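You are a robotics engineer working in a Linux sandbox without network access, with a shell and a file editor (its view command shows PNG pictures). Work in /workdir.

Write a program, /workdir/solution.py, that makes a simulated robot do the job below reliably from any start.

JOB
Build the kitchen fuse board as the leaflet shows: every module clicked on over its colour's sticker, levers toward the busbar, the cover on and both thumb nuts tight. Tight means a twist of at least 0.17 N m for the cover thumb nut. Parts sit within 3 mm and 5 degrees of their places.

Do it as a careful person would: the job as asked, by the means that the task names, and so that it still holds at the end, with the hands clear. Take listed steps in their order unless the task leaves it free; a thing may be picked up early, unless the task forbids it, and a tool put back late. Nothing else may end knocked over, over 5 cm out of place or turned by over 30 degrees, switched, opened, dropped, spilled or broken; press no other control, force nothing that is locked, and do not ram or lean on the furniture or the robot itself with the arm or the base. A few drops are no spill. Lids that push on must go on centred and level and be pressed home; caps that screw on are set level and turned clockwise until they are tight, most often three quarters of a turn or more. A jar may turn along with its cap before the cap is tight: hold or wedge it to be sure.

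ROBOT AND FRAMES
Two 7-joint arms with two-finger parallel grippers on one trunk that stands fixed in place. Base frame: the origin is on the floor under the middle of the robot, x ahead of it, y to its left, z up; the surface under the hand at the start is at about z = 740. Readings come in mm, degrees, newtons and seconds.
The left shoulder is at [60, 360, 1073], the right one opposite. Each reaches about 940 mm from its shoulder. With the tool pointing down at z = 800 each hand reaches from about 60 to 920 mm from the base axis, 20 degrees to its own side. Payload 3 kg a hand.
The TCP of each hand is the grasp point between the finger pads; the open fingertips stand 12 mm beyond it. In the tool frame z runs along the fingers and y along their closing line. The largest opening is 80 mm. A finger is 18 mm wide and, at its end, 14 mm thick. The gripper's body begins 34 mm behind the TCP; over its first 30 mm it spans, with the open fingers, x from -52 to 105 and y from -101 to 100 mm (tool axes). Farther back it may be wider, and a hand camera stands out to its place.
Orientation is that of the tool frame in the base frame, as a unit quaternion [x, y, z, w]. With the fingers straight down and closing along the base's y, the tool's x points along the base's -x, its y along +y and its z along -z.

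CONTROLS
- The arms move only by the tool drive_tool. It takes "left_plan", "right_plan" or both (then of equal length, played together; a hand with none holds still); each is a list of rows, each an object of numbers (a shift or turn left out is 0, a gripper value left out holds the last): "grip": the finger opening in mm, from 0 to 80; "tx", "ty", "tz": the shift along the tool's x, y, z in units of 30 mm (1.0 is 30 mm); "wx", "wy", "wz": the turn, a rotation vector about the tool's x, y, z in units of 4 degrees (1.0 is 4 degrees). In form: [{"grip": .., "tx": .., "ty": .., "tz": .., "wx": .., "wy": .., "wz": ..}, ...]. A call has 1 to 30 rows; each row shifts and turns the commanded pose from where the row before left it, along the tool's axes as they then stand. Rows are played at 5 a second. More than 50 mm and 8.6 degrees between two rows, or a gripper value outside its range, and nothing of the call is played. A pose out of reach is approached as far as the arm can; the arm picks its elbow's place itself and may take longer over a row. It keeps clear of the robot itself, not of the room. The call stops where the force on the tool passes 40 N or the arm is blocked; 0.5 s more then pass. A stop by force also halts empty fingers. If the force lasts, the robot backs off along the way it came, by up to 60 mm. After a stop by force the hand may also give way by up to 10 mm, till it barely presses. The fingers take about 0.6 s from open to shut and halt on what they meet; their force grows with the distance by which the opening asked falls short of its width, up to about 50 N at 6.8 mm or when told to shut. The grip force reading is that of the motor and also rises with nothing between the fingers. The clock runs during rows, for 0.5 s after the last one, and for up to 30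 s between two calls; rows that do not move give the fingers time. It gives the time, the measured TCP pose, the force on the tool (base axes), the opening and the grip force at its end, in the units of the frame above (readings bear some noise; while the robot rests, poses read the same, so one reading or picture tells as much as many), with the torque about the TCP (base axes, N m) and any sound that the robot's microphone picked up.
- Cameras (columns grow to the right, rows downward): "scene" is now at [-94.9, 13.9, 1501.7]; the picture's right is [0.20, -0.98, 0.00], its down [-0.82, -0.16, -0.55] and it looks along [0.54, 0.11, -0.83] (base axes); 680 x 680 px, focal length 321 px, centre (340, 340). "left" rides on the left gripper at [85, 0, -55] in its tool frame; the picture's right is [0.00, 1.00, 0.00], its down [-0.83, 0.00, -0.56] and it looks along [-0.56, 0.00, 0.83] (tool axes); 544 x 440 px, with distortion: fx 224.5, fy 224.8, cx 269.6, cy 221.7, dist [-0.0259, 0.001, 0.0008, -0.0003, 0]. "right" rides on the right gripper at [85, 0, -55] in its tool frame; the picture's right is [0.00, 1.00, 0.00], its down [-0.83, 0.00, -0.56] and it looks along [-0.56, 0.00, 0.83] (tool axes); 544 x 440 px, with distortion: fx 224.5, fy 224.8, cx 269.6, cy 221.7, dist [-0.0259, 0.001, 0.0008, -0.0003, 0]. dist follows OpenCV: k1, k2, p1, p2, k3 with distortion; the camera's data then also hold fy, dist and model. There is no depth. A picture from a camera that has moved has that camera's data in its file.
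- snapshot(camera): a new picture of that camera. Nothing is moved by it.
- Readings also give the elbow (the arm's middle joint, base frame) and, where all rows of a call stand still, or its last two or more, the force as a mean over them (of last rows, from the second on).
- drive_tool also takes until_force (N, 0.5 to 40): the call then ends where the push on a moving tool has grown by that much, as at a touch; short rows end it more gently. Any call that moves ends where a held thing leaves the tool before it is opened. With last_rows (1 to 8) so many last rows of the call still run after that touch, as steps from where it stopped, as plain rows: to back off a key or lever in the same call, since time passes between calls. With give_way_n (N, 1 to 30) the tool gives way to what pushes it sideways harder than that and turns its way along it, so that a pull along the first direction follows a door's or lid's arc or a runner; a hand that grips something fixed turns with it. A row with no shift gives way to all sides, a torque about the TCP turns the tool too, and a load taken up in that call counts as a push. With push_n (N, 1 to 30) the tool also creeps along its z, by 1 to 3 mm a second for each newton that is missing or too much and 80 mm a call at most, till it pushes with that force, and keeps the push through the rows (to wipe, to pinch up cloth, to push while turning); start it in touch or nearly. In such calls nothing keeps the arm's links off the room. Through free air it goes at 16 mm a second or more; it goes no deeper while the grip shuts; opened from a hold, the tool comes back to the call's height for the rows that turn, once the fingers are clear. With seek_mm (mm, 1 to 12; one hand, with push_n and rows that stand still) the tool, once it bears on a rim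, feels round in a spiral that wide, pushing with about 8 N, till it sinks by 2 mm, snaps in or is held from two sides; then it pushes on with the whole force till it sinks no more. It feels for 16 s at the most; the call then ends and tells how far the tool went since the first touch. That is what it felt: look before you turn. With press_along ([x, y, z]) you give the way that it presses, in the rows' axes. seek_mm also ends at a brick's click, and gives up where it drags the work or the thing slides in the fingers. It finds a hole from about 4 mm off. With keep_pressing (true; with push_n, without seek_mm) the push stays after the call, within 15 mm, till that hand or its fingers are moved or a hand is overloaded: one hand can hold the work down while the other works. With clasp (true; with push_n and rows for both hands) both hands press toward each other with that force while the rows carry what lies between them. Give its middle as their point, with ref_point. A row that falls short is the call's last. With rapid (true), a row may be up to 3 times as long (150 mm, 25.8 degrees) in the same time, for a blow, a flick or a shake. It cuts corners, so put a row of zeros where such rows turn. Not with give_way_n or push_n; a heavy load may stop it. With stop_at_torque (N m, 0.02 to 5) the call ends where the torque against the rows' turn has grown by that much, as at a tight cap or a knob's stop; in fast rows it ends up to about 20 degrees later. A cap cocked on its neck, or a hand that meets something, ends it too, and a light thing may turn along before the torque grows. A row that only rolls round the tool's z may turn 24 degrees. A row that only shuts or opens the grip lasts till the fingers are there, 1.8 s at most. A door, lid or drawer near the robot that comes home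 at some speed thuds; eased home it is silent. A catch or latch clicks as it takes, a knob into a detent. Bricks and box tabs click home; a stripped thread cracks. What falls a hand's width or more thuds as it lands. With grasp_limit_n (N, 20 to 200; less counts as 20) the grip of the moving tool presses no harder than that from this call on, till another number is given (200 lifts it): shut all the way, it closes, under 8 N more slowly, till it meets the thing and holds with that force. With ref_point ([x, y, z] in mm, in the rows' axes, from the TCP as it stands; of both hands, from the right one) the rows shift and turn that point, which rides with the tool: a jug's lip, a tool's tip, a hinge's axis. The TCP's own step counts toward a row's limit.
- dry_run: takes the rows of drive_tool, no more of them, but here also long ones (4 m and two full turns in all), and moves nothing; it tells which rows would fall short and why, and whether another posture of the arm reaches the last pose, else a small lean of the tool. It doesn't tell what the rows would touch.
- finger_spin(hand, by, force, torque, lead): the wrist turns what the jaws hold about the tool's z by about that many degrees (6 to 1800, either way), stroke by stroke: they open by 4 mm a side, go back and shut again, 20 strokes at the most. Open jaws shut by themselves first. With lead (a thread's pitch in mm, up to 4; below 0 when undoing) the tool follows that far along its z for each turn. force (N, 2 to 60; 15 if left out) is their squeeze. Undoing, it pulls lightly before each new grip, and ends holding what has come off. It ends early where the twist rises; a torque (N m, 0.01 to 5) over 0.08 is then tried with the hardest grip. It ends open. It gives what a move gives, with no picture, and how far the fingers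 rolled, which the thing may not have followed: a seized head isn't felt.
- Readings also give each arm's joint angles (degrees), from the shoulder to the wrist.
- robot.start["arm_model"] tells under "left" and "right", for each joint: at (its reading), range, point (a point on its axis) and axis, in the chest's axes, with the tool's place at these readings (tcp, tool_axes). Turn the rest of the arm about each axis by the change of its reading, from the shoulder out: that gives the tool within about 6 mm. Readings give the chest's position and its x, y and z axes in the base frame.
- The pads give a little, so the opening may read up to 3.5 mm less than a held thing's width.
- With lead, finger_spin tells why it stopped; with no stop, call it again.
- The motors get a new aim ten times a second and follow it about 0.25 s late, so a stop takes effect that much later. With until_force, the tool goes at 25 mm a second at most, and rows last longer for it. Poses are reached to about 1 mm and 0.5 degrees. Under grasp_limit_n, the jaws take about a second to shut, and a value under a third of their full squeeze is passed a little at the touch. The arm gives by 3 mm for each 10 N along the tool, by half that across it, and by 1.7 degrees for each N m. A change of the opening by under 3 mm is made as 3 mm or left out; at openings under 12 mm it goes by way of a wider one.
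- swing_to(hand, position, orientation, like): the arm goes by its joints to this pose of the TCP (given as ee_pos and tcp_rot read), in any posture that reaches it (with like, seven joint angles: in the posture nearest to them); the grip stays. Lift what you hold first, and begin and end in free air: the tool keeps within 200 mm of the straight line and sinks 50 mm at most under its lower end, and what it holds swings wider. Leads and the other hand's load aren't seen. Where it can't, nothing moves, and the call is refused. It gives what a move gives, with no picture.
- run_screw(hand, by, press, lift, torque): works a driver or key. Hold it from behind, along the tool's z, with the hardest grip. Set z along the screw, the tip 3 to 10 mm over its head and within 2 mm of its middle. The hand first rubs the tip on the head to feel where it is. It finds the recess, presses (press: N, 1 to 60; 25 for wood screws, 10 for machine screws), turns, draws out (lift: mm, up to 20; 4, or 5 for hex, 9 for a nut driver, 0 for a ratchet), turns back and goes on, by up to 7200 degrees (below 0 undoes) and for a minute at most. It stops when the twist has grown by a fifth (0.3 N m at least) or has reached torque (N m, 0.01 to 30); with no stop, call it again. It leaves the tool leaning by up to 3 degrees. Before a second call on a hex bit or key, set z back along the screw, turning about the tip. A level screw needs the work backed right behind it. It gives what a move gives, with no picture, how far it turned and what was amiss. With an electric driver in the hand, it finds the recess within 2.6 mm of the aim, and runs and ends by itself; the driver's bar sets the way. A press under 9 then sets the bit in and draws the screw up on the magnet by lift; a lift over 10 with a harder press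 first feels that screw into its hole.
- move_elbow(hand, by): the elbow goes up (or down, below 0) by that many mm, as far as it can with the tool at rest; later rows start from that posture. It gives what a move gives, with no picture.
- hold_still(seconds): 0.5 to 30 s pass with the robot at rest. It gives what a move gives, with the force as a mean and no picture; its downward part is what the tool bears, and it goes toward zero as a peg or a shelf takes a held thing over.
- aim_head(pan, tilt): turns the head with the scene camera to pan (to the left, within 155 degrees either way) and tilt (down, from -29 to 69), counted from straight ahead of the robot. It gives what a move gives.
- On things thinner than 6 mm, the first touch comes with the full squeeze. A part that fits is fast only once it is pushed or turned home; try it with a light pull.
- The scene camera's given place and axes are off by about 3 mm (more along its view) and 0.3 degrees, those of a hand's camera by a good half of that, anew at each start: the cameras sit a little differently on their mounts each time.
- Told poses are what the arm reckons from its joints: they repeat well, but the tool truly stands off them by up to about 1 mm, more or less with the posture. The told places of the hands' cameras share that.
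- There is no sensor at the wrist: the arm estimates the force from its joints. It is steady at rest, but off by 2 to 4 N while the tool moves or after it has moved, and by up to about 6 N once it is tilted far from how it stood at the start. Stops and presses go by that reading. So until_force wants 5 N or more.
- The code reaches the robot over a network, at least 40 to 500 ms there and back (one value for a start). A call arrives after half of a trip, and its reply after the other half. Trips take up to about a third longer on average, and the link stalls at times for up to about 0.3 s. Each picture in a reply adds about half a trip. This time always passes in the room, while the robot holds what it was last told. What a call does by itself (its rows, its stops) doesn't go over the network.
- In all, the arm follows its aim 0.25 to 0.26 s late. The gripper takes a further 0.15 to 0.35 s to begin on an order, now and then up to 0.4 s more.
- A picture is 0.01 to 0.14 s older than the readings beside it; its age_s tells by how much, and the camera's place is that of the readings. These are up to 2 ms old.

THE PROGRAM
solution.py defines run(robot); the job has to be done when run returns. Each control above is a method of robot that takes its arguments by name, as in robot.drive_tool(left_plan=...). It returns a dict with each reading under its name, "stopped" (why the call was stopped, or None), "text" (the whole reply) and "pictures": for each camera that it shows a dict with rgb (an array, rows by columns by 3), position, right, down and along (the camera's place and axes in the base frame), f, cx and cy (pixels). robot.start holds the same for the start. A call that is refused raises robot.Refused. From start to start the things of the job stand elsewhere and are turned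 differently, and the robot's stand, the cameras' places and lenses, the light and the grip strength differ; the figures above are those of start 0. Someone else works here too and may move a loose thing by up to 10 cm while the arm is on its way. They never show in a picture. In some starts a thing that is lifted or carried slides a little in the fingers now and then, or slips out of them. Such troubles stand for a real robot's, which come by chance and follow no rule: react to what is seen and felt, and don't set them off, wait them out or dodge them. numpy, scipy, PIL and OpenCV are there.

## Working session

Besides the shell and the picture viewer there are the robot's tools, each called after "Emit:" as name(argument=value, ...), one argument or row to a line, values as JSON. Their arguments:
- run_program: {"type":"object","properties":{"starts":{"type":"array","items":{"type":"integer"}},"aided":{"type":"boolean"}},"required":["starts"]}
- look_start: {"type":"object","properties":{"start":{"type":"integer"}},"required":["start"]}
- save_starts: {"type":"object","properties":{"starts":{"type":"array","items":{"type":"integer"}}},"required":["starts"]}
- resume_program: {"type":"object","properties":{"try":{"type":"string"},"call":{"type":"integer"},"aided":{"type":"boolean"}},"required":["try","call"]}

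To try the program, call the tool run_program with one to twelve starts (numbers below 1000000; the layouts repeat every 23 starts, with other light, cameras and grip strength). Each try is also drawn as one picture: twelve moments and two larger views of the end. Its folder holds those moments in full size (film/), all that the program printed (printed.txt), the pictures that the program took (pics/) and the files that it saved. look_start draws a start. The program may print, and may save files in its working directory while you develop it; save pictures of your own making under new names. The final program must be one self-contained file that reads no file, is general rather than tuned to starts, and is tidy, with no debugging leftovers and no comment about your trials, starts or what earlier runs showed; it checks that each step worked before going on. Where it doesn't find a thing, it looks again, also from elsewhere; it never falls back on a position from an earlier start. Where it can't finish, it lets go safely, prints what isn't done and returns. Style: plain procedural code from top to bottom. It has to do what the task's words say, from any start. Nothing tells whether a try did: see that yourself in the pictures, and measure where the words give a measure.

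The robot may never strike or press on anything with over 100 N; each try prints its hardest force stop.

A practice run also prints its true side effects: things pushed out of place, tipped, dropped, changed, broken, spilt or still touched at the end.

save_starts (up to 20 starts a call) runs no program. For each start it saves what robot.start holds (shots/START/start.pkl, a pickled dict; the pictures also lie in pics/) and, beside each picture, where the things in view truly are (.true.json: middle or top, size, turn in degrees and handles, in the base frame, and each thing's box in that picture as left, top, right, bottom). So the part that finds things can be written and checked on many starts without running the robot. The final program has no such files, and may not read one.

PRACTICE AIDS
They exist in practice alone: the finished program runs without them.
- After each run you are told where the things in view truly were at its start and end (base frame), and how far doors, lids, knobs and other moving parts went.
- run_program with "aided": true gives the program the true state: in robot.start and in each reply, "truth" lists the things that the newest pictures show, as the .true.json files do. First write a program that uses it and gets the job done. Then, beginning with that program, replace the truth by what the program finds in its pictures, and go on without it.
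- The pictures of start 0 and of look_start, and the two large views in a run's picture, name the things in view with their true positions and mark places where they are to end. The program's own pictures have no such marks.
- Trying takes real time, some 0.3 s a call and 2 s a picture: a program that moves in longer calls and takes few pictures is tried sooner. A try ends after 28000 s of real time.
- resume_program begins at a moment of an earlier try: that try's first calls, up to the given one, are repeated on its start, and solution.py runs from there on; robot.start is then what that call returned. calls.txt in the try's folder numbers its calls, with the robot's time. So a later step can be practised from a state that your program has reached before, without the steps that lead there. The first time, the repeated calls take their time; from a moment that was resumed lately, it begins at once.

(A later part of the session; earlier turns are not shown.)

```bash
cd /workdir && cat src/80_handle.py src/90_run.py
```

```text
# ---------------------------------------------------------------- taking, carrying and setting down

def seen_again(thing, view, doubt):
    """Finds the thing within doubt (mm) of its place; gives its pose as the view shows it, or None."""
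    around, shifts = nearby(centre_of(thing), others_than(thing), 200), np.arange(-doubt, doubt + 0.1)
    starts = likely_poses(thing, view, around, np.eye(3), (shifts, shifts, [0], [0], [0], shifts[::2]), 2)
    tilt = 0.1 if rests_flat(thing) else 0.7
    fits = [fit(dict(thing, pose=pose), [view], np.array([2, 2, 0.5, tilt, tilt, 4]), around) for pose in [thing['pose'], *starts]]
    merits = [fitted['sharpness'] * (0.2 + 0.8 * colour_match(fitted, [view], around)) for fitted in fits]
    fitted = fits[np.argmax(merits * np.r_[1.1, np.ones(len(starts))])]
    log_fit('seen', view, thing, fitted, around, merits)  #dev
    if max(merits) < 0.1:
        return None
    thing['pose'] = level(fitted) if rests_flat(thing) else fitted['pose']
    return fitted['pose']


def take(thing, option):
    """Looks at the thing from close by and grips it; True if it is in the hand."""
    hand = option['hand']
    use(hand)
    set_grip(hand, option['gap'])
    if not travel(hand, raised(tool_at(thing['pose'], option), 90)) or seen_again(thing, look(hand), 8) is None:
        return False
    seen = seen_again(thing, look(hand), 2) if move(hand, raised(tool_at(thing['pose'], option), 28)) else None
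    goal = None if seen is None else tool_at(seen, option)
    if goal is not None and settle(hand, raised(goal, 22), 1) and lower(hand, goal, 0, 9) < 1.5 and settle(hand, goal):
        set_grip(hand, 0)
        x, _, z = (np.linalg.inv(goal) @ tool_now(hand))[:3, 3]
        note('gripped', opening(hand), 'of', option['width'], 'off', (np.linalg.inv(goal) @ tool_now(hand))[:3, 3])  #dev
        if -3.5 < opening(hand) - option['width'] < 2:
            grasp = option['grasp'] @ frame((x, 0, z))
            JOB['load'] = dict(thing, pose=tool_now(hand) @ np.linalg.inv(grasp), grasp=grasp, width=option['width'], opening=opening(hand))
            return True
        set_grip(hand, option['gap'])
    move(hand, raised(tool_now(hand), 60))
    return False


def held():
    """The load where the hand has it now."""
    return dict(JOB['load'], pose=tool_now(JOB['hand']) @ np.linalg.inv(JOB['load']['grasp']))


def see_load(view, refine):
    """Finds the load between the fingers. Unless it is to be refined, its pose is changed only after a slide."""
    load, axes = JOB['load'], view['tool'][:3, :3]
    start = dict(load, pose=view['tool'] @ np.linalg.inv(load['grasp']))
    around, small = nearby(centre_of(start), standing(), 100), load['kind'] in ('grommet', 'nut')
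    if showing_edges(view, start, around).sum() < 0.6 * showing_edges(view, start, []).sum():
        return
    freedom = np.array([1.5, 0.4, 1.5, 2 if load['kind'] == 'cover' else 0.3, 0.3 if small else 0.6, 0.3])
    spans = (np.arange(-9, 9.1), [0], np.arange(-3, 15.1), [0], [0] if small else np.arange(-10, 10.1, 2), [0])
    tries = [(start['pose'], freedom * [0.7, 1, 0.7, 1, 0.3, 0.5]), *((pose, freedom) for pose in likely_poses(start, view, around, axes, spans, 3))]
    fits = [fit(dict(start, pose=pose), [view], free, around, blurs=(1.5, 1, 1, 0.7, 0.7), axes=axes) for pose, free in tries]
    merits = [fitted['sharpness'] * min(fitted['samples'], fits[0]['samples']) for fitted in fits]
    best = np.argmax(merits * np.r_[1.15, np.ones(len(fits) - 1)])
    log_fit('load', view, start, fits[best], around, [fitted['sharpness'] for fitted in fits])  #dev
    if refine or best:
        load['grasp'] = np.linalg.inv(fits[best]['pose']) @ view['tool']


def let_go(gap):
    """Opens the fingers and notes where the load is left."""
    for thing in JOB['things']:
        if thing['number'] == JOB['load']['number']:
            thing['pose'] = level(held())
    set_grip(JOB['hand'], gap)
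    JOB['load'] = None


def set_down(place, gap):
    """Stands the load at that pose on the table; True if it got there."""
    hand = JOB['hand']
    if not travel(hand, raised(place @ JOB['load']['grasp'], 30)) or load_gone():
        return False
    see_load(look(hand), True)
    goal = place @ JOB['load']['grasp']
    move(hand, raised(goal, 12))
    height = lower(hand, goal, -4)
    note('set down at %.1f' % height, 'over table %.1f %.1f' % (over_table(tool_now(hand), finger_boxes(opening(hand))), over_table(tool_now(hand), body_boxes())))  #dev
    if load_gone():
        return False
    let_go(gap)
    move(hand, raised(tool_now(hand), 40))
    return True


def put_back(gap):
    """Empties the hand: what it still holds goes back where it came from, or else to an open place."""
    hand, load = JOB['hand'], JOB['load']
    spots = free_spots(obstacles(standing()), MODELS[load['kind']]['radius'])[:4]
    set_grip(hand, 0)
    note('put back', opening(hand))  #dev
    for x, y in [centre_of(load)[:2], *(spot[:2] for spot in spots)]:
        load['opening'] = opening(hand)
        if load['opening'] < 2.5 or set_down(frame((*((x, y) - centre_of(load)[:2]), 0)) @ load['pose'], gap):
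            break
    else:
        lower(hand, raised(tool_now(hand), JOB['table'] - tool_now(hand)[2, 3]), 12)
    JOB['load'] = None
    set_grip(hand, gap)
    move(hand, raised(tool_now(hand), 40))

# ---------------------------------------------------------------- the job

def begin(robot):
    start = robot.start
    chest = frame(start['chest position'])
    chest[:3, :3] = np.array(start['chest axes']).T
    mount = frame(CAMERA_AT, (0, CAMERA_LEAN, 0)) @ frame(turn=(0, 0, 90))
    JOB.update({'robot': robot, 'reply': start, 'arms': start['arm_model'], 'chest': chest, 'mounts': dict.fromkeys(SIDE, mount),
                'tints': {}, 'table': 740.0, 'things': [], 'load': None, 'hand': 'left', 'sounds': '', 'surveys': 0, 'leeway': 0,
                'to do': steps()})
    for kind, blocks in kind_blocks().items():
        build_model(kind, blocks)


def carry_out(thing, option):
    """Makes one move and leaves the hand empty. Gives 'moved', 'seated', 'failed', or 'stuck' where no new try can help."""
    if not take(thing, option):
        return 'failed'
    if 'seat' in option:
        outcome = insert(thing, option['seat'])
    else:
        outcome = 'moved' if set_down(option['goal'], option['gap']) else 'failed'
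    if JOB['load']:
        put_back(option['gap'])
    return outcome


def install(kind, seats):
    """Gets a thing of that kind into its seat, looking round anew after each failure; True once it is there."""
    JOB['failed'], setbacks = [], 0
    for _ in range(18):
        choice = JOB['case'] and next_move(kind, seats)
        log_choice(kind, choice)  #dev
        outcome = carry_out(*choice) if choice else 'failed'
        if outcome not in ('seated', 'moved'): print(JOB['calls'], kind, outcome)  #dev
        if outcome == 'failed':
            setbacks += 1
            if setbacks > 5:
                break
            if choice:
                JOB['failed'].append((choice[1]['hand'], tool_at(choice[0]['pose'], choice[1])))
            checkpoint(choice)  #dev
            survey(choice[0] if choice else next((thing for thing in JOB['things'] if thing['kind'] == kind), None))
        elif outcome != 'moved':
            return outcome == 'seated'
    return False


def run(robot):
    if not resumed(robot):  #dev
        begin(robot)
        survey()
    checkpoint()  #dev
    while JOB['to do'] and install(*JOB['to do'][0]):
        JOB['to do'].pop(0)
        checkpoint()  #dev
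    for hand in sorted(SIDE, key=lambda hand: hand != JOB['hand']):
        park(hand)
    if JOB['to do']:
        print('Not done:', ', '.join(kind for kind, _ in JOB['to do']))
    else:
        print('The fuse board is built and both nuts are tight.')
```

```bash
cd /workdir && cat src/50_obstacles.py src/60_plan.py
```

```text
# ---------------------------------------------------------------- what stands in the way

def footprint(thing, low, step):
    outline = (apply(thing['pose'], MODELS[thing['kind']]['edges'])[:, :2] - low) / step
    return cv2.convexHull(np.round(outline).astype(np.int32))


def top_of(thing):
    return apply(thing['pose'], MODELS[thing['kind']]['edges'])[:, 2].max() - JOB['table']


def behind_foot(points):
    """How far the points of the leaflet's footprint lie behind its foot, the long side toward the middle of the table."""
    turns = np.radians(np.arange(360))
    ways = np.c_[np.cos(turns), np.sin(turns)]
    depths = points @ ways[ways @ (points.mean(0) - [550, 0]) > 0].T
    depths -= depths.min(0)
    return depths[:, depths.mean(0).argmin()]


def strangers(views, things, over_table):
    """Top points of all else that stands on the table: what no view sees past, apart from the known things."""
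    step, low = 2 * CELL, np.array(AREA[0])
    over_table = over_table[::2, ::2]
    floors = []
    for view in views:
        floor = np.where(memberships(view)[..., 0] > 110, 1, 0).astype(np.uint8)
        floor = np.where(cv2.erode(floor, np.ones((2, 2), np.uint8)) > 0, 255, 0).astype(np.uint8)
        for thing in sorted(things, key=top_of):
            pixels, depth = project(view, apply(thing['pose'], corners(grown(MODELS[thing['kind']]['boxes'], 2))))
            if depth.min() > 30:
                shape = np.zeros_like(floor)
                for box in pixels.reshape(-1, 8, 2):
                    cv2.fillConvexPoly(shape, cv2.convexHull(box.astype(np.int32)), int(255 - top_of(thing)))
                floor = np.maximum(floor, shape)
        floors.append(floor * (open_pixels(view) > 0))
    heights = np.full(over_table.shape, TALLEST, np.float32)
    for height in range(TALLEST - 10, -1, -10):
        votes = sum((plane_picture(view, floor, low, heights.shape[::-1], step, height) >= max(255 - height, 150)).astype(int)
                    for view, floor in zip(views, floors))
        heights[votes >= 2] = height
    known = np.zeros(heights.shape, np.uint8)
    for thing in sorted(things, key=top_of):
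        cv2.fillConvexPoly(known, footprint(thing, low, step), int(top_of(thing)) + 20)
    heights[(heights <= cv2.dilate(known, np.ones((9, 9), np.uint8))) | (cv2.erode(over_table, np.ones((5, 5), np.uint8)) == 0)] = 0
    heights = cv2.dilate(cv2.morphologyEx(heights, cv2.MORPH_OPEN, np.ones((3, 3), np.uint8)), np.ones((2, 2), np.uint8))
    rows, columns = np.nonzero(heights)
    points = np.c_[low[0] + columns * step, low[1] + rows * step, heights[rows, columns]]
    labels = cv2.connectedComponents((heights > 0).astype(np.uint8))[1][rows, columns]
    leaflet = labels == np.bincount(labels, points[:, 2], 1).argmax()
    if leaflet.sum() * step ** 2 > 40000:
        points[leaflet, 2] = np.minimum(points[leaflet, 2], 20 + LEAFLET_SLOPE * behind_foot(points[leaflet, :2]))
    return points + [0, 0, JOB['table']]


def top_points(thing):
    model = MODELS[thing['kind']]
    return apply(thing['pose'], np.concatenate([model['edges'], model['faces'][model['normals'] @ thing['pose'][2, :3] > 0.5]]))


def others_than(*things):
    return [other for other in JOB['things'] if all(other['number'] != thing['number'] for thing in things)]


def obstacles(things):
    """Points that stand for columns down to the table."""
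    return np.concatenate([JOB['strangers'], *map(top_points, things)])


def clearance(pose, boxes, points, most=MARGINS[0]):
    """By how much the boxes, let down from above to that pose, miss the points."""
    extent = apply(pose, corners(grown(boxes, most)))
    low, high = extent.min(0), extent.max(0)
    points = points[(points[:, 2] > low[2]) & (points[:, 0] > low[0]) & (points[:, 0] < high[0])]
    local = apply(np.linalg.inv(pose), points[(points[:, 1] > low[1]) & (points[:, 1] < high[1])])
    for margin in MARGINS:
        if margin <= most:
            local = local[crosses(local, -pose[2, :3], grown(boxes, margin), 1000)]
            if not len(local):
                return margin
    return 0


def hand_clearance(tool, gap, points):
    body = clearance(tool, body_boxes(), points)
    return min(body, clearance(tool, finger_boxes(gap), points)) if body > 0.6 else 0


def arm_clearance(hand, joints, points):
    """By how much wrist and forearm, as a chain of balls, miss the table and the points."""
    tool, axes, places = (part[0] for part in forward(hand, joints[None]))
    elbow, wrist = places[3], places[5]
    balls = [(tool[:3, 3] - 200 * tool[:3, 2], 58), (wrist + 70 * axes[5], 58), (wrist - 70 * axes[5], 58), (wrist, 62)]
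    balls += [(wrist + share * (elbow - wrist), 85) for share in (0.3, 0.55, 0.8, 1.0)]
    least = np.inf
    for centre, radius in balls:
        near = points[points[:, 2] > centre[2] - radius - 30] - centre
        near[:, 2] = np.minimum(near[:, 2], 0)
        least = min(least, centre[2] - JOB['table'] - radius, np.linalg.norm(near, axis=1).min(initial=np.inf) - radius + JOB['leeway'])
    return least


def free_spots(points, radius):
    """Open places on the table, the roomiest first."""
    low = np.array(AREA[0])
    free = JOB['over table'].copy()
    cells = np.round((points[:, :2] - low) / CELL).astype(int)
    cells = cells[((cells >= 0) & (cells < free.shape[::-1])).all(1)]
    inland = cv2.distanceTransform(np.pad(free, 1), cv2.DIST_L2, 5)[1:-1, 1:-1] * CELL
    free[:] = 1
    free[cells[:, 1], cells[:, 0]] = 0
    room = np.minimum(cv2.distanceTransform(free, cv2.DIST_L2, 5) * CELL, 130) * (inland > radius + 25)
    rows, columns = np.indices(room.shape)
    x, y = low[0] + columns * CELL, low[1] + rows * CELL
    worth = np.where((room > radius + 12) & (x < 820), room - 0.15 * np.hypot(x - 480, y) + 100, 0)
    spots = []
    while len(spots) < 12 and worth.max() > 0:
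        best = np.unravel_index(worth.argmax(), worth.shape)
        spots.append((x[best], y[best], room[best]))
        worth[np.hypot(x - x[best], y - y[best]) < 60] = 0
    return spots

# ---------------------------------------------------------------- choosing hands and grasps
# A grasp is the tool's pose in the frame of the thing. A site is a block with the axis across which the fingers close.

def sites(kind):
    if kind.endswith('module'):
        half = MODELS[kind]['boxes'][0, 1, 0]
        return [(block(half, 22.5, (48, 66)), 1), (block(half, 22.5, (20, 66)), 0), (block(half, (-3, 17), (6, 66)), 2)]
    if kind.endswith(' bar'):
        return [(block(7, 27, (0, 22)), 1), (block(7, 12, (0, 22)), 0)]
    return {'end stop': [(block(4.5, 24, (6, 38)), 1), (block(4.5, 12, (6, 38)), 0)],
            'grommet': [(block(6, 15, (0, 23)), 0), (block(6, 15, (0, 23)), 1)],
            'busbar': [(block(about(-1, 11), (-3.65, 12.25), (18, 27)), 1), (block(10, 3.75, (0, 27)), 2)],
            'nut': [(block(12, 3, (3, 16)), 0)],
            'cover': [*((block(9, span, (24, 28)), 1) for span in ((23, 80), (-80, -23))),
                      *((block(span, 9, (24, 28)), 0) for span in ((99.6, 125), (-125, -99.6)))]}[kind]


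def tools_at(site, yaw, pitch):
    """Tool poses that bring the pads onto the site and miss the table, each with its worth, the best first."""
    pad = np.stack(np.meshgrid(np.arange(-8.0, 9, 2), [0], np.arange(-4.5, 11, 2)), -1).reshape(-1, 3)
    middle, found = hand_pose((*site.mean(0)[:2], site[1, 2]), yaw, pitch), []
    lowest = max(2.3 - over_table(middle, finger_boxes(0)), 3 - over_table(middle, body_boxes()))
    for offset in range(-10, 17 if pitch > 40 else 11, 2):
        for rise in (-8, -4.5, -1.5, 1.5, 3.5, 5.5, 8):
            tool = middle.copy()
            tool[:3, 3] += offset * np.cos(np.radians(yaw)), offset * np.sin(np.radians(yaw)), rise
            touch = apply(tool, pad)
            area = 4.0 * ((touch > site[0]) & (touch < site[1])).all(1).sum()
            if area >= 28 and rise > lowest:
                found.append((10 * min(1, area / 130) ** 0.5 - 0.2 * abs(offset) - 0.05 * abs(rise) - 0.05 * abs(pitch), tool))
    return sorted(found, key=lambda entry: -entry[0])


def misses(tool, width, own):
    """Whether the open hand gets down to that pose past the table and the points of the thing itself."""
    fingers = finger_boxes(width + 5)
    return (over_table(tool, fingers) > 2.3 and over_table(tool, body_boxes()) > 3 and -46 < yaw_pitch(tool)[1] < 61
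            and clearance(tool, np.concatenate([fingers, body_boxes()]), own, 0.6))


def own_grasps(kind, turn):
    """For a thing resting that way: groups of like grasps that miss the table and the thing itself, the best first."""
    key = MODELS[kind]['boxes'].tobytes(), turn
    if key not in GRASPS:
        pose = raised(resting(kind, turn), JOB['table'])
        own, GRASPS[key] = top_points({'kind': kind, 'pose': pose}), []
        for number, ((box, _), axis) in enumerate(sites(kind)):
            site, width = np.sort(apply(pose, box), 0), box[1, axis] - box[0, axis]
            heading = np.degrees(np.arctan2(-pose[0, axis], pose[1, axis]))
            for yaw in (heading, heading + 180) if abs(pose[2, axis]) < 0.5 else ():
                for pitch in UPRIGHT_PITCHES if turn in UPRIGHT else LYING_PITCHES:
                    group = [{'worth': worth - number, 'grasp': np.linalg.inv(pose) @ tool, 'width': width, 'site': number}
                             for worth, tool in tools_at(site, yaw, pitch) if misses(tool, width, own)]
                    for spin in (0, 30, 60, 90, 120, 150) if kind == 'nut' and turn in UPRIGHT else (0,):
                        GRASPS[key] += [[dict(hold, grasp=flat(0, 0, 0, spin) @ hold['grasp']) for hold in group]] if group else []
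    return GRASPS[key]


def tool_at(pose, hold):
    """The tool's pose where it takes a thing at that pose. With a skew, the shutting fingers turn the thing."""
    tool = pose @ hold['grasp']
    return flat(*tool[:3, 3], hold['skew']) @ frame(-tool[:3, 3]) @ tool if 'skew' in hold else tool


def ways_to_take(thing):
    """Groups of grasps for the thing as it rests or leans."""
    if not rests_flat(thing):
        own = top_points(thing)
        return [[hold for hold in group if misses(thing['pose'] @ hold['grasp'], hold['width'], own)]
                for turn in turns_near(thing)[:2] for group in own_grasps(thing['kind'], turn)]
    groups = own_grasps(thing['kind'], turn_of(thing))
    far = min(stretch(hand, hand_pose(centre_of(thing), 0)) for hand in SIDE) > STRETCH + 40
    return groups + [[dict(hold, skew=skew, worth=hold['worth'] - 4) for hold in group]
                     for skew in ((15, -15) if far else ()) for group in groups if group[0]['site'] == 0 and group[0]['width'] < 55]


def reach(hand, tools, points):
    """For each tool pose the degrees that the arm has to spare there and just above; below 0 where it cannot go."""
    joints, spare = inverse(hand, np.concatenate([tools, raised(tools, 90)]))
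    spare = spare.reshape(2, -1).min(0)
    wrists = tools[:, :2, 3] - 300 * tools[:, :2, 2]
    apart = np.hypot(wrists[:, 0] - SHOULDER[0], wrists[:, 1] + SIDE[hand] * SHOULDER[1]) > 225
    apart &= SIDE[hand] * wrists[:, 1] > -SHOULDER[1] - 0.5 * (wrists[:, 0] - 300)
    return np.array([s if free and s > 2 and arm_clearance(hand, q, points) > 4 else -1 for q, s, free in zip(joints, spare, apart)])


def opening_for(tool, width, points):
    """The finger opening that leaves most room on both sides of the fingers, and that room."""
    best = 0, 0
    for slack in (7, 4.5, 3):
        room = min(slack, hand_clearance(tool, width + 2 * slack, points))
        best = max(best, (room, width + 2 * slack))
        if room == slack:
            break
    return best


def on_rail(kind):
    return kind.endswith('module') or kind == 'end stop'


def aside(kind, seat, gap):
    """The seat, moved along the rail away from the neighbour that is on it already."""
    if kind == 'end stop':
        gap = 1.0 if seat[0, 3] > 0 else -0.4
    return frame((gap * (on_rail(kind) and kind != 'red module'), 0, 0)) @ seat


def seat_room(kind, seat, hold, points):
    """The clearance of the hand where it brings the thing into the case and where it lets go."""
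    before, after = (raised(JOB['case']['pose'] @ aside(kind, seat, gap), LET_GO.get(kind, 0)) @ hold['grasp'] for gap in (GAP, 0))
    if abs(after[2, 1]) > 0.3 or abs(yaw_pitch(after)[1]) > (1 if kind in ('nut', 'cover') else 38):
        return 0
    return min(hand_clearance(tool, hold['width'] + slack, points) for tool, slack in ((before, 0), (after, 0), (after, RELEASE)))


def best_of(group, rate):
    """The grasp of a group with the highest worth once rate (0 to 6, or None) is added."""
    best = None
    for hold in group:
        if best and hold['worth'] + 6 <= best['worth']:
            break
        rated = rate(hold)
        if rated and (not best or rated['worth'] > best['worth']):
            best = rated
    return best


def around(points, centre, extra):
    """Those of the points that a hand at the centre may meet."""
    return points[np.hypot(*(points[:, :2] - centre[:2]).T) < 175 + extra]


def takeable(thing, hold, points):
    tool = tool_at(thing['pose'], hold)
    short = STRETCH - min(stretch(hand, tool) for hand in SIDE)
    room, gap = opening_for(tool, hold['width'] + 10 * ('skew' in hold), points) if short > 0 else (0, 0)
    return dict(hold, gap=gap, worth=hold['worth'] + 0.6 * min(room, 5) + 0.3 * min(short - 15, 0)) if room >= 1.5 else None


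def failures(hand, tool):
    """How often in this step a move has failed that began with about that pose of that hand."""
    return sum(other == hand and np.linalg.norm(tool[:3, 3] - pose[:3, 3]) < 20 and np.trace(tool[:3, :3].T @ pose[:3, :3]) > 2.9
               for other, pose in JOB['failed'])


def with_hands(thing, holds, points):
    """The holds once for each hand that reaches both the thing and the hold's goal, if it has one."""
    options, tools = [], np.array([tool_at(thing['pose'], hold) for hold in holds])
    for hand in SIDE if holds else ():
        spare, failed = reach(hand, tools, points), [failures(hand, tool) for tool in tools]
        if 'goal' in holds[0]:
            spare = np.minimum(spare, reach(hand, np.array([hold['goal'] @ hold['grasp'] for hold in holds]), points))
        options += [dict(hold, hand=hand, worth=hold['worth'] + 0.15 * min(s, 25) + 0.5 * (hand == JOB['hand']) - 3 * count)
                    for hold, s, count in zip(holds, spare, failed) if s > 0 and count < 2]
    return sorted(options, key=lambda option: -option['worth'])


def direct_plan(thing, task):
    """One grasp that takes the thing and puts it into the case."""
    if turn_of(thing) not in UPRIGHT or not rests_flat(thing):
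        return None
    holds, rooms, points = [], task['rooms'], task['points']
    for seat in task['seats']:
        there, here = (around(points, centre, MODELS[thing['kind']]['radius']) for centre in ((JOB['case']['pose'] @ seat)[:3, 3], centre_of(thing)))

        def rate(hold):
            key = id(seat), id(hold)
            if key not in rooms:
                rooms[key] = seat_room(thing['kind'], seat, hold, there)
            hold = rooms[key] and takeable(thing, hold, here)
            return hold and dict(hold, seat=seat, goal=JOB['case']['pose'] @ seat, worth=hold['worth'] + 1.2 * min(rooms[key], 2.5))
        holds += [best_of(group, rate) for group in own_grasps(thing['kind'], UPRIGHT[0]) if group[0]['site'] == 0]
    options = with_hands(thing, [hold for hold in holds if hold], points)
    return options[0] if options else None


def set_downs(thing, turns, points):
    """Ways to take the thing and stand it on an open place, turned one of those ways; the best first."""
    kind, goals = thing['kind'], []
    spots, groups = free_spots(points, MODELS[kind]['radius'] * (0.7 if kind == 'cover' else 1)), ways_to_take(thing)
    for turn in turns:
        rest = raised(resting(kind, turn), JOB['table'])

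        def rate(hold):
            tool = rest @ hold['grasp']
            spare = min(over_table(tool, finger_boxes(0)) + 2, over_table(tool, body_boxes()))
            if abs(tool[2, 1]) < 0.1 and spare > 3.5 and -46 < yaw_pitch(tool)[1] < 61:
                hold = takeable(thing, hold, points)
                return hold and dict(hold, worth=hold['worth'] + 0.3 * min(spare, 10))
            return None
        holds = [best_of(group, rate) for group in groups]
        for hold in with_hands(thing, [hold for hold in holds if hold], points)[:5]:
            places = [(flat(x, y, 0, yaw) @ rest, room) for x, y, room in spots for yaw in range(0, 360, 30)]
            if places:
                spare = inverse(hold['hand'], np.array([place for place, _ in places]) @ hold['grasp'])[1]
                goals += [dict(hold, goal=place, worth=hold['worth'] + 0.15 * min(s, 30) + 0.04 * room
                               - 0.012 * np.linalg.norm(place[:2, 3] - (480, SIDE[hold['hand']] * 200)))
                          for (place, room), s in zip(places, spare) if s > 5]
    offered = []
    for option in sorted(goals, key=lambda goal: -goal['worth'])[:600]:
        tool, place = option['goal'] @ option['grasp'], option['goal']
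        if (not any(np.linalg.norm(place[:3, 3] - other[:3, 3]) < 90 and np.trace(place[:3, :3].T @ other[:3, :3]) > 2.5 for other in offered)
                and hand_clearance(tool, option['gap'], points) >= 7 and clearance(place, MODELS[kind]['boxes'], points) >= 12
                and reach(option['hand'], tool[None], points)[0] > 0):
            offered.append(place)
            yield option


def plan(thing, task, moves):
    """The first of so many moves that bring the thing into the case, or None."""
    if moves == 1:
        return direct_plan(thing, task)
    turns = UPRIGHT if moves == 2 else [turn for turn in SIDES + ENDS if turn == turn_of(thing) or turn_of(thing) not in SIDES]
    for _, option in zip(range(12 if moves == 2 else 6), set_downs(thing, turns, task['points'])):
        if plan(dict(thing, pose=option['goal']), task, moves - 1):
            return option
    return None


def shortest_plan(things, seats, without=()):
    """One of the things and the first move of its shortest way into the case, or None."""
    tasks = [{'seats': seats, 'points': obstacles(others_than(thing, *without)), 'rooms': {}} for thing in things]
    for moves in (1, 2, 3):
        options = [(thing, plan(thing, task, moves)) for thing, task in zip(things, tasks)]
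        options = [entry for entry in options if entry[1]]
        if options:
            return max(options, key=lambda entry: entry[1]['worth'])
    return None


def clearing_plan(thing, seats):
    """A part that keeps the hand from the thing or its seat, and the move that stands it aside, or None."""
    places = np.array([centre_of(thing)[:2], (JOB['case']['pose'] @ seats[0])[:2, 3]])

    def distance(other):
        return np.linalg.norm(top_points(other)[:, None, :2] - places, axis=2).min()
    near = sorted((other for other in others_than(thing, JOB['case']) if distance(other) < 120), key=lambda other: distance(other) - top_of(other))
    count = next((count for count in range(1, len(near) + 1) if shortest_plan([thing], seats, near[:count])), 0)
    for other in near[:count][::-1]:
        for option in set_downs(other, dict.fromkeys(UPRIGHT + [turn_of(other)]), obstacles(others_than(other))):
            if distance(dict(other, pose=option['goal'])) > 130:
                return other, option
    return None


def fetching_plan(thing, seats):
    """The thing and any move that brings it out into the open, or None."""
    options = set_downs(thing, turns_near(thing)[:1 if rests_flat(thing) else 2], obstacles(others_than(thing)))
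    return next(((thing, option) for option in options), None)


def next_move(kind, seats):
    """A thing and a move that helps to get one of that kind into its seat, or None. At need the arm passes closer by."""
    things = [thing for thing in JOB['things'] if thing['kind'] == kind]
    for leeway in (0, 12):
        JOB['leeway'] = leeway
        detours = (detour(thing, seats) for detour in (clearing_plan, fetching_plan) for thing in things)
        choice = shortest_plan(things, seats) or next(filter(None, detours), None)
        if choice:
            break
    JOB['leeway'] = 0
    return choice


def steps():
    """The leaflet's order: each kind with the poses, in the case, that it may take there."""
    order = [('grommet', x, 78.5, 7, 90) for x in (-52, 0, 52)]
    order += [('busbar', *BUSBAR, 3, 0), ('neutral bar', *SOCKETS['neutral bar'], 3, 90), ('earth bar', *SOCKETS['earth bar'], 3, 90)]
    order += [(colour + ' module', x, 0, 6, 0) for colour, x, _ in RAIL]
    order += [('end stop', x, 0, 6, 0) for x in (-104, 104)] + [('cover', 0, 0, 30, 0)] + [('nut', x, y, 58, 0) for x, y in STUDS]
    return [(kind, [flat(x, y, z, yaw + turn) for turn in (range(0, 360, 45) if kind == 'nut' else (0, 180) if kind in TWO_WAY else (0,))])
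            for kind, x, y, z, yaw in order]
```

```bash
cd /workdir && cat src/70_survey.py src/35_search.py
```

```text
# ---------------------------------------------------------------- looking round and getting about

def look(hand):
    picture = JOB['robot'].snapshot(camera=hand)['pictures'][hand]
    log_look(picture, hand)  #dev
    return make_view(picture, hand, JOB['reply'][hand + '_ee_pos'], opening(hand))


def standing():
    """All known things but the one in the hand."""
    return others_than(JOB['load']) if JOB['load'] else JOB['things']


def way_is_clear(hand, start, end, points):
    """Whether hand, arm and load miss everything while the joints go from start to end."""
    joints, load = np.linspace(start, end, int(abs(end - start).max() / 4) + 2), JOB['load']
    for angles, tool in zip(joints, raised(forward(hand, joints)[0], -10)):
        if load:
            pose, boxes = tool @ np.linalg.inv(load['grasp']), MODELS[load['kind']]['boxes']
            if over_table(pose, boxes) < 12 or clearance(pose, boxes, points) < 12:
                return False
        if over_table(tool, body_boxes()) < 30 or hand_clearance(tool, opening(hand), points) < 12 or arm_clearance(hand, angles, points) < 0:
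            return False
    return True


def load_gone():
    return bool(JOB['load']) and abs(opening(JOB['hand']) - JOB['load']['opening']) > 2.5


def rise(hand, goal, least):
    """Goes up until the way to above the goal is clear; gives the pose there and its joint angles."""
    points, lifts = obstacles(standing()), np.arange(0, 361, 30)
    ends, end_spare = inverse(hand, np.array([raised(goal, lift) for lift in lifts]))
    for _ in range(4):
        here = tool_now(hand)
        starts, start_spare = inverse(hand, np.array([raised(here, lift) for lift in lifts]))
        starts[0], start_spare[0] = joints_now(hand), 1
        pairs = sorted(((a, b) for a in np.flatnonzero(start_spare > 0) for b in np.flatnonzero(end_spare > 0)), key=sum)
        clear = (pair for pair in pairs if lifts[pair[1]] >= least and way_is_clear(hand, starts[pair[0]], ends[pair[1]], points))
        first, last = next(clear, pairs[-1] if pairs else (0, 0))
        note('travel', hand, goal[:3, 3], np.round(yaw_pitch(goal)), 'lifts', lifts[first], lifts[last], 'HIGHEST' if not pairs or (first, last) == pairs[-1] else '')  #dev
        if first == 0 or not move(hand, raised(here, lifts[first])):
            break
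    return raised(goal, lifts[last]), ends[last]


def travel(hand, goal):
    """Up, across, and down to the goal, on a higher way if one is barred; True if the tool got there."""
    for retry in range(3):
        above, joints = rise(hand, goal, 60 * retry)
        if not load_gone() and swing(hand, above, joints, straight=retry == 1):
            return move(hand, goal)
        if load_gone():
            break
        move(hand, raised(tool_now(hand), 60))
    return False


def park(hand):
    goal = hand_pose((PARK[0], SIDE[hand] * PARK[1], PARK[2]), 0)
    if np.linalg.norm(tool_now(hand)[:3, 3] - goal[:3, 3]) > 30:
        travel(hand, goal)


def use(hand):
    """Gets the other arm out of the way."""
    park('left' if hand == 'right' else 'right')
    JOB['hand'] = hand


def survey_poses(x, y, yaw, pitch):
    """Each survey looks from slightly different places."""
    x, y = x + 20 * np.cos(2.4 * JOB['surveys']) - 20, y + 45 * np.sin(2.4 * JOB['surveys'])
    return {hand: hand_pose((x, y - 400 * (hand == 'right'), SURVEY_HEIGHT), yaw, pitch) for hand in SIDE}


def survey_pictures():
    """Pictures of the whole table from both hands."""
    if JOB['surveys']:
        for hand in sorted(SIDE, key=lambda hand: hand != JOB['hand']):
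            travel(hand, survey_poses(*SURVEY[0])[hand])
    else:
        move_both({hand: raised(tool_now(hand), max(0, SURVEY_HEIGHT - tool_now(hand)[2, 3])) for hand in SIDE})
    call('drive_tool', left_plan=[{'grip': 80.0}], right_plan=[{'grip': 80.0}])
    views = []
    for station in SURVEY:
        move_both(survey_poses(*station))
        views += [look(hand) for hand in SIDE]
    JOB['surveys'] += 1
    return views


def close_pictures(thing):
    """Pictures from low over the place of a thing, from as many sides as an arm gets to."""
    points, centre = obstacles(JOB['things']), np.append(centre_of(thing)[:2], JOB['table'] + 45)
    tools = np.array([hand_pose(centre, yaw, pitch) @ frame((0, 0, -130)) for yaw in range(0, 360, 30) for pitch in (0, 25, -25, 45)])
    roomy = np.array([hand_clearance(raised(tool, -10), 80, points) >= 12 for tool in tools])
    usable = {hand: tools[roomy & (reach(hand, tools, points) > 8)] for hand in SIDE}
    hand = max(SIDE, key=lambda hand: len(usable[hand]))
    if not len(usable[hand]):
        return []
    eyes = (usable[hand] @ JOB['mounts'][hand])[:, :3, 3] - centre
    chosen = dict.fromkeys(np.linalg.norm(eyes - (x, y, 180), axis=1).argmin() for x, y in ((-80, 0), (0, 80), (80, 0), (0, -80)))
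    use(hand)
    set_grip(hand, 80)
    return [look(hand) for index in chosen if travel(hand, usable[hand][index])]


def learn_cameras(views):
    for hand in SIDE:
        own = [view for view in views if view['hand'] == hand]
        JOB['mounts'][hand] = frame(np.median([calibrate(view) for view in own], 0)) @ JOB['mounts'][hand]
        for view in own:
            view['camera'] = view['tool'] @ JOB['mounts'][hand]
        balance(hand, views)


def survey(doubted=None):
    """Finds the case, the parts that are still to go in, and all else that is in the way. Looks again if one is missing."""
    kinds = ['case'] + [kind for kind, _ in JOB['to do']]
    close = close_pictures(doubted) if doubted else []
    for _ in range(2):
        views = survey_pictures() + close
        if not JOB['tints']:
            learn_cameras(views)
        volume = colour_volume(views, *AREA)
        JOB['over table'] = table_outline(volume)
        found = search(volume, views, kinds, [thing for thing in JOB['things'] if thing is not doubted])
        JOB['things'] = [dict(thing, number=number) for number, thing in enumerate(found)]
        JOB['case'] = next((thing for thing in JOB['things'] if thing['kind'] == 'case'), None)
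        JOB['strangers'] = strangers(views, found, JOB['over table'])
        log_survey(views)  #dev
        if sum(thing['merit'] > SURE_MERIT for thing in found) == len(kinds):
            break

# ---------------------------------------------------------------- finding things

def chroma(image):
    logs = np.log(image.astype(np.float32) + 12)
    return logs[..., ::2] - logs[..., 1:2]


def ground_grid(low, high, step):
    return np.stack(np.meshgrid(np.arange(low[0], high[0], step), np.arange(low[1], high[1], step), [JOB['table']]), -1)[:, :, 0]


def balance(hand, views):
    """Learns how white and the table look in this hand's camera."""
    ground = ground_grid((220, -250), (900, 250), 6).reshape(-1, 3)
    pixels = np.concatenate([view['image'][tuple(project(view, ground[in_sight(view, ground, [])])[0].astype(int).T[::-1])]
                             for view in views if view['hand'] == hand])
    tints = chroma(pixels)
    level = np.where(pixels.max(1) < 248, pixels.min(1), 0)
    white = np.median(tints[level >= np.percentile(level, 93)], 0)
    table = np.median(tints[np.linalg.norm(tints - white, axis=1) > 0.12], 0)
    for _ in range(3):
        table = tints[np.linalg.norm(tints - table, axis=1) < 0.07].mean(0)
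    JOB['tints'][hand] = white, table - white


def like(tints, hue, shares, width, leeway=0.0):
    """How near the tints are to some share of the hue. With leeway, warmer or cooler light matters less."""
    squeeze = np.float32(np.eye(2) - leeway * np.outer(WARMTH, WARMTH))
    tints, hue = tints @ squeeze, np.float32(hue) @ squeeze
    share = np.clip(tints @ hue / (hue @ hue), *shares)
    return np.exp(-0.5 * ((tints - share[..., None] * hue) ** 2).sum(2) / width ** 2)


def memberships(view):
    """For each pixel, how much it looks like each of COLOURS (0 to 255)."""
    if 'colours' not in view:
        white, table = JOB['tints'][view['hand']]
        image = cv2.GaussianBlur(view['image'], (0, 0), 0.6)
        tint, level = chroma(image) - white, image.max(2).astype(np.float32)
        strength = np.linalg.norm(tint, axis=2)

        tabletop, plain = like(tint, table, (0.75, 1.6), 0.065, 0.6), like(tint, table, (-0.2, 0.1), 0.07, 0.5)
        level /= np.median(level[tabletop > 0.5]) if (tabletop > 0.5).mean() > 0.03 else 0.6 * np.median(level)
        layers = [tabletop * (1 - plain) * np.clip(level * 8 - 0.8, 0, 1), plain * np.clip(level * 2 - 0.7, 0, 1),
                  plain * np.clip(level * 4 - 0.8, 0, 1) * np.clip(2.6 - level, 0.4, 1),
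                  like(tint, table, (-0.4, 0.2), 0.14) * np.clip(2.0 - level * 2, 0.15, 1)]
        layers += [like(tint, HUES[name], (0.4, 1.5), 0.04 + 0.16 * strength) * np.clip(strength * 8 - 0.8, 0, 1) * (1 - tabletop)
                   for name in COLOURS[4:]]
        view['colours'] = (255 * np.dstack(layers)).astype(np.uint8)
    return view['colours']


def open_pixels(view):
    """For each pixel the cosine of its ray against straight down, and 0 where the hand is in the way."""
    rows, columns = np.indices(view['image'].shape[:2])
    rays = np.dstack([(columns - view['centre'][0]) / view['focal'], (rows - view['centre'][1]) / view['focal'], 0 * rows + 1])
    steep = np.clip(-rays @ view['camera'][2, :3] / np.linalg.norm(rays, axis=2), 0, 1).astype(np.float32)
    steep[BODY_ROW:] = 0
    for box in grown(finger_boxes(view['gap']), 1.5):
        outline = project(view, apply(view['tool'], corners(box)))[0]
        cv2.fillConvexPoly(steep, cv2.convexHull(outline.astype(np.int32)), 0)
    return steep


def plane_picture(view, image, low, size, step, height):
    """The image as it falls on a level grid at that height over the table."""
    to_camera = np.linalg.inv(view['camera'])[:3] @ np.array([[step, 0, low[0]], [0, step, low[1]], [0, 0, JOB['table'] + height], [0, 0, 1]])
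    lens = np.array([[view['focal'], 0, view['centre'][0]], [0, view['focal'], view['centre'][1]], [0, 0, 1]])
    return cv2.warpPerspective(image, lens @ to_camera, size, flags=cv2.INTER_LINEAR | cv2.WARP_INVERSE_MAP)


def colour_volume(views, low, high):
    """How well the views agree on each colour, at each place over a patch of the table."""
    size = tuple(int(n) for n in np.ceil((np.array(high) - low) / CELL))
    layered = []
    for view in views:
        weight = open_pixels(view) ** 4
        stack = (np.dstack([memberships(view), np.full(weight.shape, 255, np.uint8)]) * weight[..., None]).astype(np.uint8)
        layered.append([np.ascontiguousarray(stack[..., k:k + 4]) for k in (0, 4, 8)])
    volume = np.zeros((LAYERS, size[1], size[0], len(COLOURS)), np.uint8)
    for layer in range(LAYERS):
        total = np.zeros((size[1], size[0], 12), np.uint16)
        for view, images in zip(views, layered):
            total += np.dstack([plane_picture(view, image, low, size, CELL, layer * LAYER) for image in images])
        volume[layer] = total[..., :-1] * (255 / (total[..., -1:] + np.float32(8)))
    return {'values': volume, 'low': np.array(low, float)}


def resting(kind, turn):
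    """The pose of a thing that is turned so and rests on the plane z = 0, with its middle over the origin."""
    pose = frame(turn=turn) @ frame(-MODELS[kind]['middle'])
    return raised(pose, -apply(pose, corners(MODELS[kind]['boxes']))[:, 2].min())


def turns_near(thing):
    """The six ways of resting, the nearest to the thing's pose first."""
    return sorted(UPRIGHT + SIDES + ENDS + TOP, key=lambda turn: -frame(turn=turn)[2, :3] @ thing['pose'][2, :3])


def turn_of(thing):
    return turns_near(thing)[0]


def over_table(pose, boxes):
    return apply(pose, corners(boxes))[:, 2].min() - JOB['table']


def rests_flat(thing):
    """Whether the thing stands on the table alone, on one of its six sides."""
    squarely = abs(thing['pose'][2, :3]).max() > np.cos(np.radians(5))
    return squarely and abs(over_table(thing['pose'], MODELS[thing['kind']]['boxes'])) < 4


def level(thing):
    """The thing's pose without the small errors of height and tilt that pictures leave."""
    rest = resting(thing['kind'], turn_of(thing))
    turn = thing['pose'] @ np.linalg.inv(rest)
    return flat(*centre_of(thing)[:2], JOB['table'], np.degrees(np.arctan2(turn[1, 0], turn[0, 0]))) @ rest


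def from_above(model, pose, half):
    """Heights and colours of a thing at that pose, on a millimetre grid about the origin."""
    steps = np.arange(-half, half) + 0.5
    heights, paints = np.zeros((2, 2 * half, 2 * half), np.uint8)
    for row, y in enumerate(steps):
        starts = apply(np.linalg.inv(pose), np.c_[steps, 0 * steps + y, 0 * steps + 200])
        enter, leave = passage(starts, -pose[2, :3], model['boxes'])
        tops = np.where(enter < leave, 200 - enter + 0.001 * np.arange(enter.shape[1]), 0)
        heights[row], paints[row] = tops.max(1).round(), model['colours'][tops.argmax(1)] * tops.any(1)
    return heights, paints


def template(kind, turn):
    """Points on a resting thing's top with their colours, and points just beside it that must not have those colours."""
    model = MODELS[kind]
    if turn not in model.setdefault('templates', {}):
        pose, half = resting(kind, turn), int(model['radius']) + 10
        heights, paints = from_above(model, pose, half)
        points, colours, weights, anchor = [], [], [], None
        for paint in sorted(set(paints.ravel()) - {0}, key=lambda c: (c > 3, (paints == c).sum() if c > 3 else -int(c))):
            mask = (paints == paint).astype(np.uint8)
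            depth = cv2.distanceTransform(mask, cv2.DIST_L2, 3)
            tops = cv2.dilate(heights * mask, np.ones((11, 11), np.uint8))
            beside = (tops > 0) & (cv2.dilate(mask, np.ones((5, 5), np.uint8)) == 0) & (heights <= tops + 1)
            for area, levels, sign in ((depth >= min(1.9, depth.max()), heights, 1.0), (beside, tops, -0.7)):
                rows, columns = np.nonzero(area)
                count = int(np.clip(mask.sum() ** 0.5, 6, 40))
                chosen = np.random.default_rng(0).permutation(len(rows))[:count]
                points += [(columns[k] + 0.5 - half, rows[k] + 0.5 - half, levels[rows[k], columns[k]]) for k in chosen]
                colours += [paint] * len(chosen)
                weights += [sign * count ** -0.4] * len(chosen)
            if anchor is None or paint > 3 and depth.max() > 1.8:
                row, column = np.unravel_index(depth.argmax(), depth.shape)
                anchor = np.array([column + 0.5 - half, row + 0.5 - half, 0]), int(round(heights[row, column] / LAYER)), paint
        rows, columns = np.nonzero(abs(cv2.distanceTransform((paints == 0).astype(np.uint8), cv2.DIST_L2, 3) - 7) < 1)
        chosen = np.random.default_rng(0).permutation(len(rows))[:16]
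        points += [(columns[k] + 0.5 - half, rows[k] + 0.5 - half, min(8, heights.max())) for k in chosen]
        colours += [0] * len(chosen)
        weights = np.float32(weights + [0.4 * np.clip(weights, 0, None).sum() / len(chosen)] * len(chosen))
        model['templates'][turn] = (np.array(points) - anchor[0], np.array(colours), weights / weights.clip(0).sum() / 255,
                                    frame(-anchor[0]) @ pose, anchor[1:])
    return model['templates'][turn]


def proposals(volume, kind, turn, allowed, count):
    """The best places for a thing resting that way."""
    points, colours, weights, pose, (layer, paint) = template(kind, turn)
    values = volume['values']
    likeness = (values[min(layer, LAYERS - 1), :, :, paint] * allowed).ravel()
    cells = np.argsort(-likeness.astype(int), kind='stable')[:6000 if paint <= 3 else 1500]
    cells = cells[likeness[cells] > 25].astype(np.int32)
    rows, columns = np.divmod(cells, values.shape[2])
    period = 360 if turn not in UPRIGHT else 1 if kind == 'nut' else 180 if kind in TWO_WAY else 360
    yaws = np.arange(0, period, min(10, 220 / MODELS[kind]['radius']))
    scores = np.zeros((len(yaws), len(cells)), np.float32)
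    for k, yaw in enumerate(yaws):
        x, y, z = np.round(apply(flat(0, 0, 0, yaw), points) / [CELL, CELL, LAYER]).astype(np.int32).T
        offsets = (((np.minimum(z, LAYERS - 1) * values.shape[1] + y) * values.shape[2] + x) * len(COLOURS) + colours).astype(np.int32)
        scores[k] = values.take(cells[:, None] * len(COLOURS) + offsets, mode='clip') @ weights
    found, visits = [], np.zeros(len(cells))
    while len(found) < count and scores.size and scores.max() > 0.1:
        k, cell = np.unravel_index(scores.argmax(), scores.shape)
        x, y = volume['low'] + CELL * np.array([columns[cell], rows[cell]])
        found.append({'kind': kind, 'pose': flat(x, y, JOB['table'], yaws[k]) @ pose, 'match': float(scores[k, cell])})
        near = np.hypot(rows - rows[cell], columns - columns[cell]) < 6
        visits += near
        scores[np.ix_(abs(wrap(yaws - yaws[k])) < 35, near)] = 0
        scores[:, visits >= (2 if kind == 'grommet' else 4)] = 0
    return found


def colour_match(thing, views, others):
    """How well the faces that the views show have the model's colours (0 to 1)."""
    model = MODELS[thing['kind']]
    points, normals = apply(thing['pose'], model['faces'][::3]), model['normals'][::3] @ thing['pose'][:3, :3].T
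    sums, areas = np.zeros((2, len(COLOURS)))
    for view in views:
        rays = view['camera'][:3, 3] - points
        facing = (normals * rays).sum(1) / np.linalg.norm(rays, axis=1)
        seen = np.flatnonzero(facing > 0.2)
        seen = seen[in_sight(view, points[seen], [thing, *others])]
        columns, rows = np.round(project(view, points[seen])[0]).astype(int).T
        paints = model['paints'][::3][seen]
        shaded = np.where(paints == 1, 2, paints)
        likeness = np.maximum(memberships(view)[rows, columns, paints], memberships(view)[rows, columns, shaded]) / 255
        np.add.at(sums, paints, likeness * facing[seen])
        np.add.at(areas, paints, facing[seen])
    return (sums / (areas + 1e-9)) @ areas ** 0.4 / ((areas ** 0.4).sum() + 1e-9)


def centre_of(thing):
    return apply(thing['pose'], [MODELS[thing['kind']]['middle']])[0]


def nearby(point, things, distance):
    return [thing for thing in things if np.linalg.norm(centre_of(thing) - point) < distance + MODELS[thing['kind']]['radius']]


def overlaps(thing, others):
    """Whether the thing takes up room that another one has. Only one that leans may reach over a rim."""
    for other in nearby(centre_of(thing), others, MODELS[thing['kind']]['radius']):
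        for one, two in ((thing, other), (other, thing)):
            model, boxes = MODELS[one['kind']], MODELS[two['kind']]['boxes']
            points = apply(np.linalg.inv(two['pose']) @ one['pose'], (model['faces'] - 2.5 * model['normals'])[::5])
            if rests_flat(one) and rests_flat(two):
                boxes = np.array([[boxes[:, 0].min(0), boxes[:, 1].max(0)]])
            if (holder(points, grown(boxes, -1.0)) >= 0).mean() > 0.08:
                return True
    return False


def best_views(views, thing, count):
    points = apply(thing['pose'], MODELS[thing['kind']]['edges'][::12])
    merit = [in_sight(view, points, []).mean() / np.linalg.norm(view['camera'][:3, 3] - centre_of(thing)) ** 2 for view in views]
    return [views[k] for k in np.argsort(merit)[::-1][:count]]


def ways_to_rest(kind):
    """The usual ways, and those that a fall may leave it in."""
    if kind in ('case', 'cover', 'nut'):
        return UPRIGHT, []
    count = 1 if kind in TWO_WAY else 2
    fallen, on_end = (ENDS, []) if kind == 'busbar' else (SIDES[:count], ENDS[:count])
    return UPRIGHT + fallen, on_end + [tuple(share * angle for angle in turn) for turn in fallen for share in LEANS]


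def rated(thing, views, others, credit):
    """The thing, fitted to the views that show it best, with a merit for how well it fits."""
    chosen, around = best_views(views, thing, 5), nearby(centre_of(thing), others, 120)
    if not rests_flat(thing):
        thing = fit(thing, chosen, np.array([3, 3, 2, 4, 4, 5]), around, blurs=(4, 3, 3, 2, 2, 1.5, 1, 0.7, 0.7))
    if rests_flat(thing):
        thing = fit(dict(thing, pose=level(thing)), chosen, np.array([3, 3, 0.3, 0.05, 0.05, 5]), around)
    else:
        credit *= 0.85 if abs(over_table(thing['pose'], MODELS[thing['kind']]['boxes'])) < 4 else 0.4
    thing['colour'] = colour_match(thing, chosen, around)
    return dict(thing, merit=credit * thing['match'] ** 0.5 * thing['colour'] * thing['sharpness'])


def candidates(volume, views, kind, others, free, count):
    """Places where a thing of that kind may be, fitted and rated. Falls are reckoned with only on looking again."""
    usual, after_fall = ways_to_rest(kind)
    tried = []
    for turn in usual:
        tried += [thing for thing in proposals(volume, kind, turn, free, 8 * count - 2) if not overlaps(thing, others)][:6 * count - 3]
    if JOB['things']:
        rims = cv2.dilate(free, np.ones((21, 21), np.uint8))
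        fallen = [thing for turn in after_fall for thing in proposals(volume, kind, turn, rims, 2 * count) if not overlaps(thing, others)]
        tried += sorted(fallen, key=lambda thing: -thing['match'])[:4 * count + 3]
    least = 0.35 * max((thing['match'] for thing in tried), default=0)
    return [rated(thing, views, others, 0.85 if kind == 'busbar' and turn_of(thing) not in UPRIGHT else 1)
            for thing in tried if thing['match'] > least]


def search(volume, views, kinds, trusted):
    """One thing for each of the kinds, as far as they are seen. Those trusted are also tried where they were."""
    found = []
    for group in SEARCH_ORDER:
        wanted, free = [kind for kind in kinds if kind in group], JOB['over table'].copy()
        if 'case' not in group:
            free &= 1 - cv2.morphologyEx((volume['values'][0, :, :, 0] < 50).astype(np.uint8), cv2.MORPH_OPEN, np.ones((50, 50), np.uint8))
        free[:, max(0, int((FARTHEST - volume['low'][0]) / CELL)):] = 0
        for other in found:
            cv2.fillConvexPoly(free, footprint(other, volume['low'], CELL), 0)
        fitted = [thing for kind in dict.fromkeys(wanted) for thing in candidates(volume, views, kind, found, free, wanted.count(kind))]
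        fitted += [rated(thing, views, found, 1.15) for thing in trusted if thing['kind'] in wanted]
        JOB.setdefault('debug', []).extend(fitted)  #dev
        for thing in sorted(fitted, key=lambda thing: -thing['merit']):
            if thing['kind'] in wanted and thing['merit'] > LEAST_MERIT and not overlaps(thing, found):
                wanted.remove(thing['kind'])
                found.append(thing)
    return found


def table_outline(volume):
    """The cells of the volume's grid that lie over the table."""
    top = cv2.morphologyEx((volume['values'][0, :, :, 0] > 128).astype(np.uint8), cv2.MORPH_OPEN, np.ones((7, 7), np.uint8))
    labels = cv2.connectedComponents(cv2.dilate(top, np.ones((21, 21), np.uint8)))[1] * top
    sizes = np.bincount(labels.ravel())[1:]
    large = np.isin(labels, np.flatnonzero(sizes > 0.1 * sizes.max()) + 1).astype(np.uint8)
    return cv2.fillConvexPoly(np.zeros_like(top), cv2.convexHull(cv2.findNonZero(large)), 1)
```

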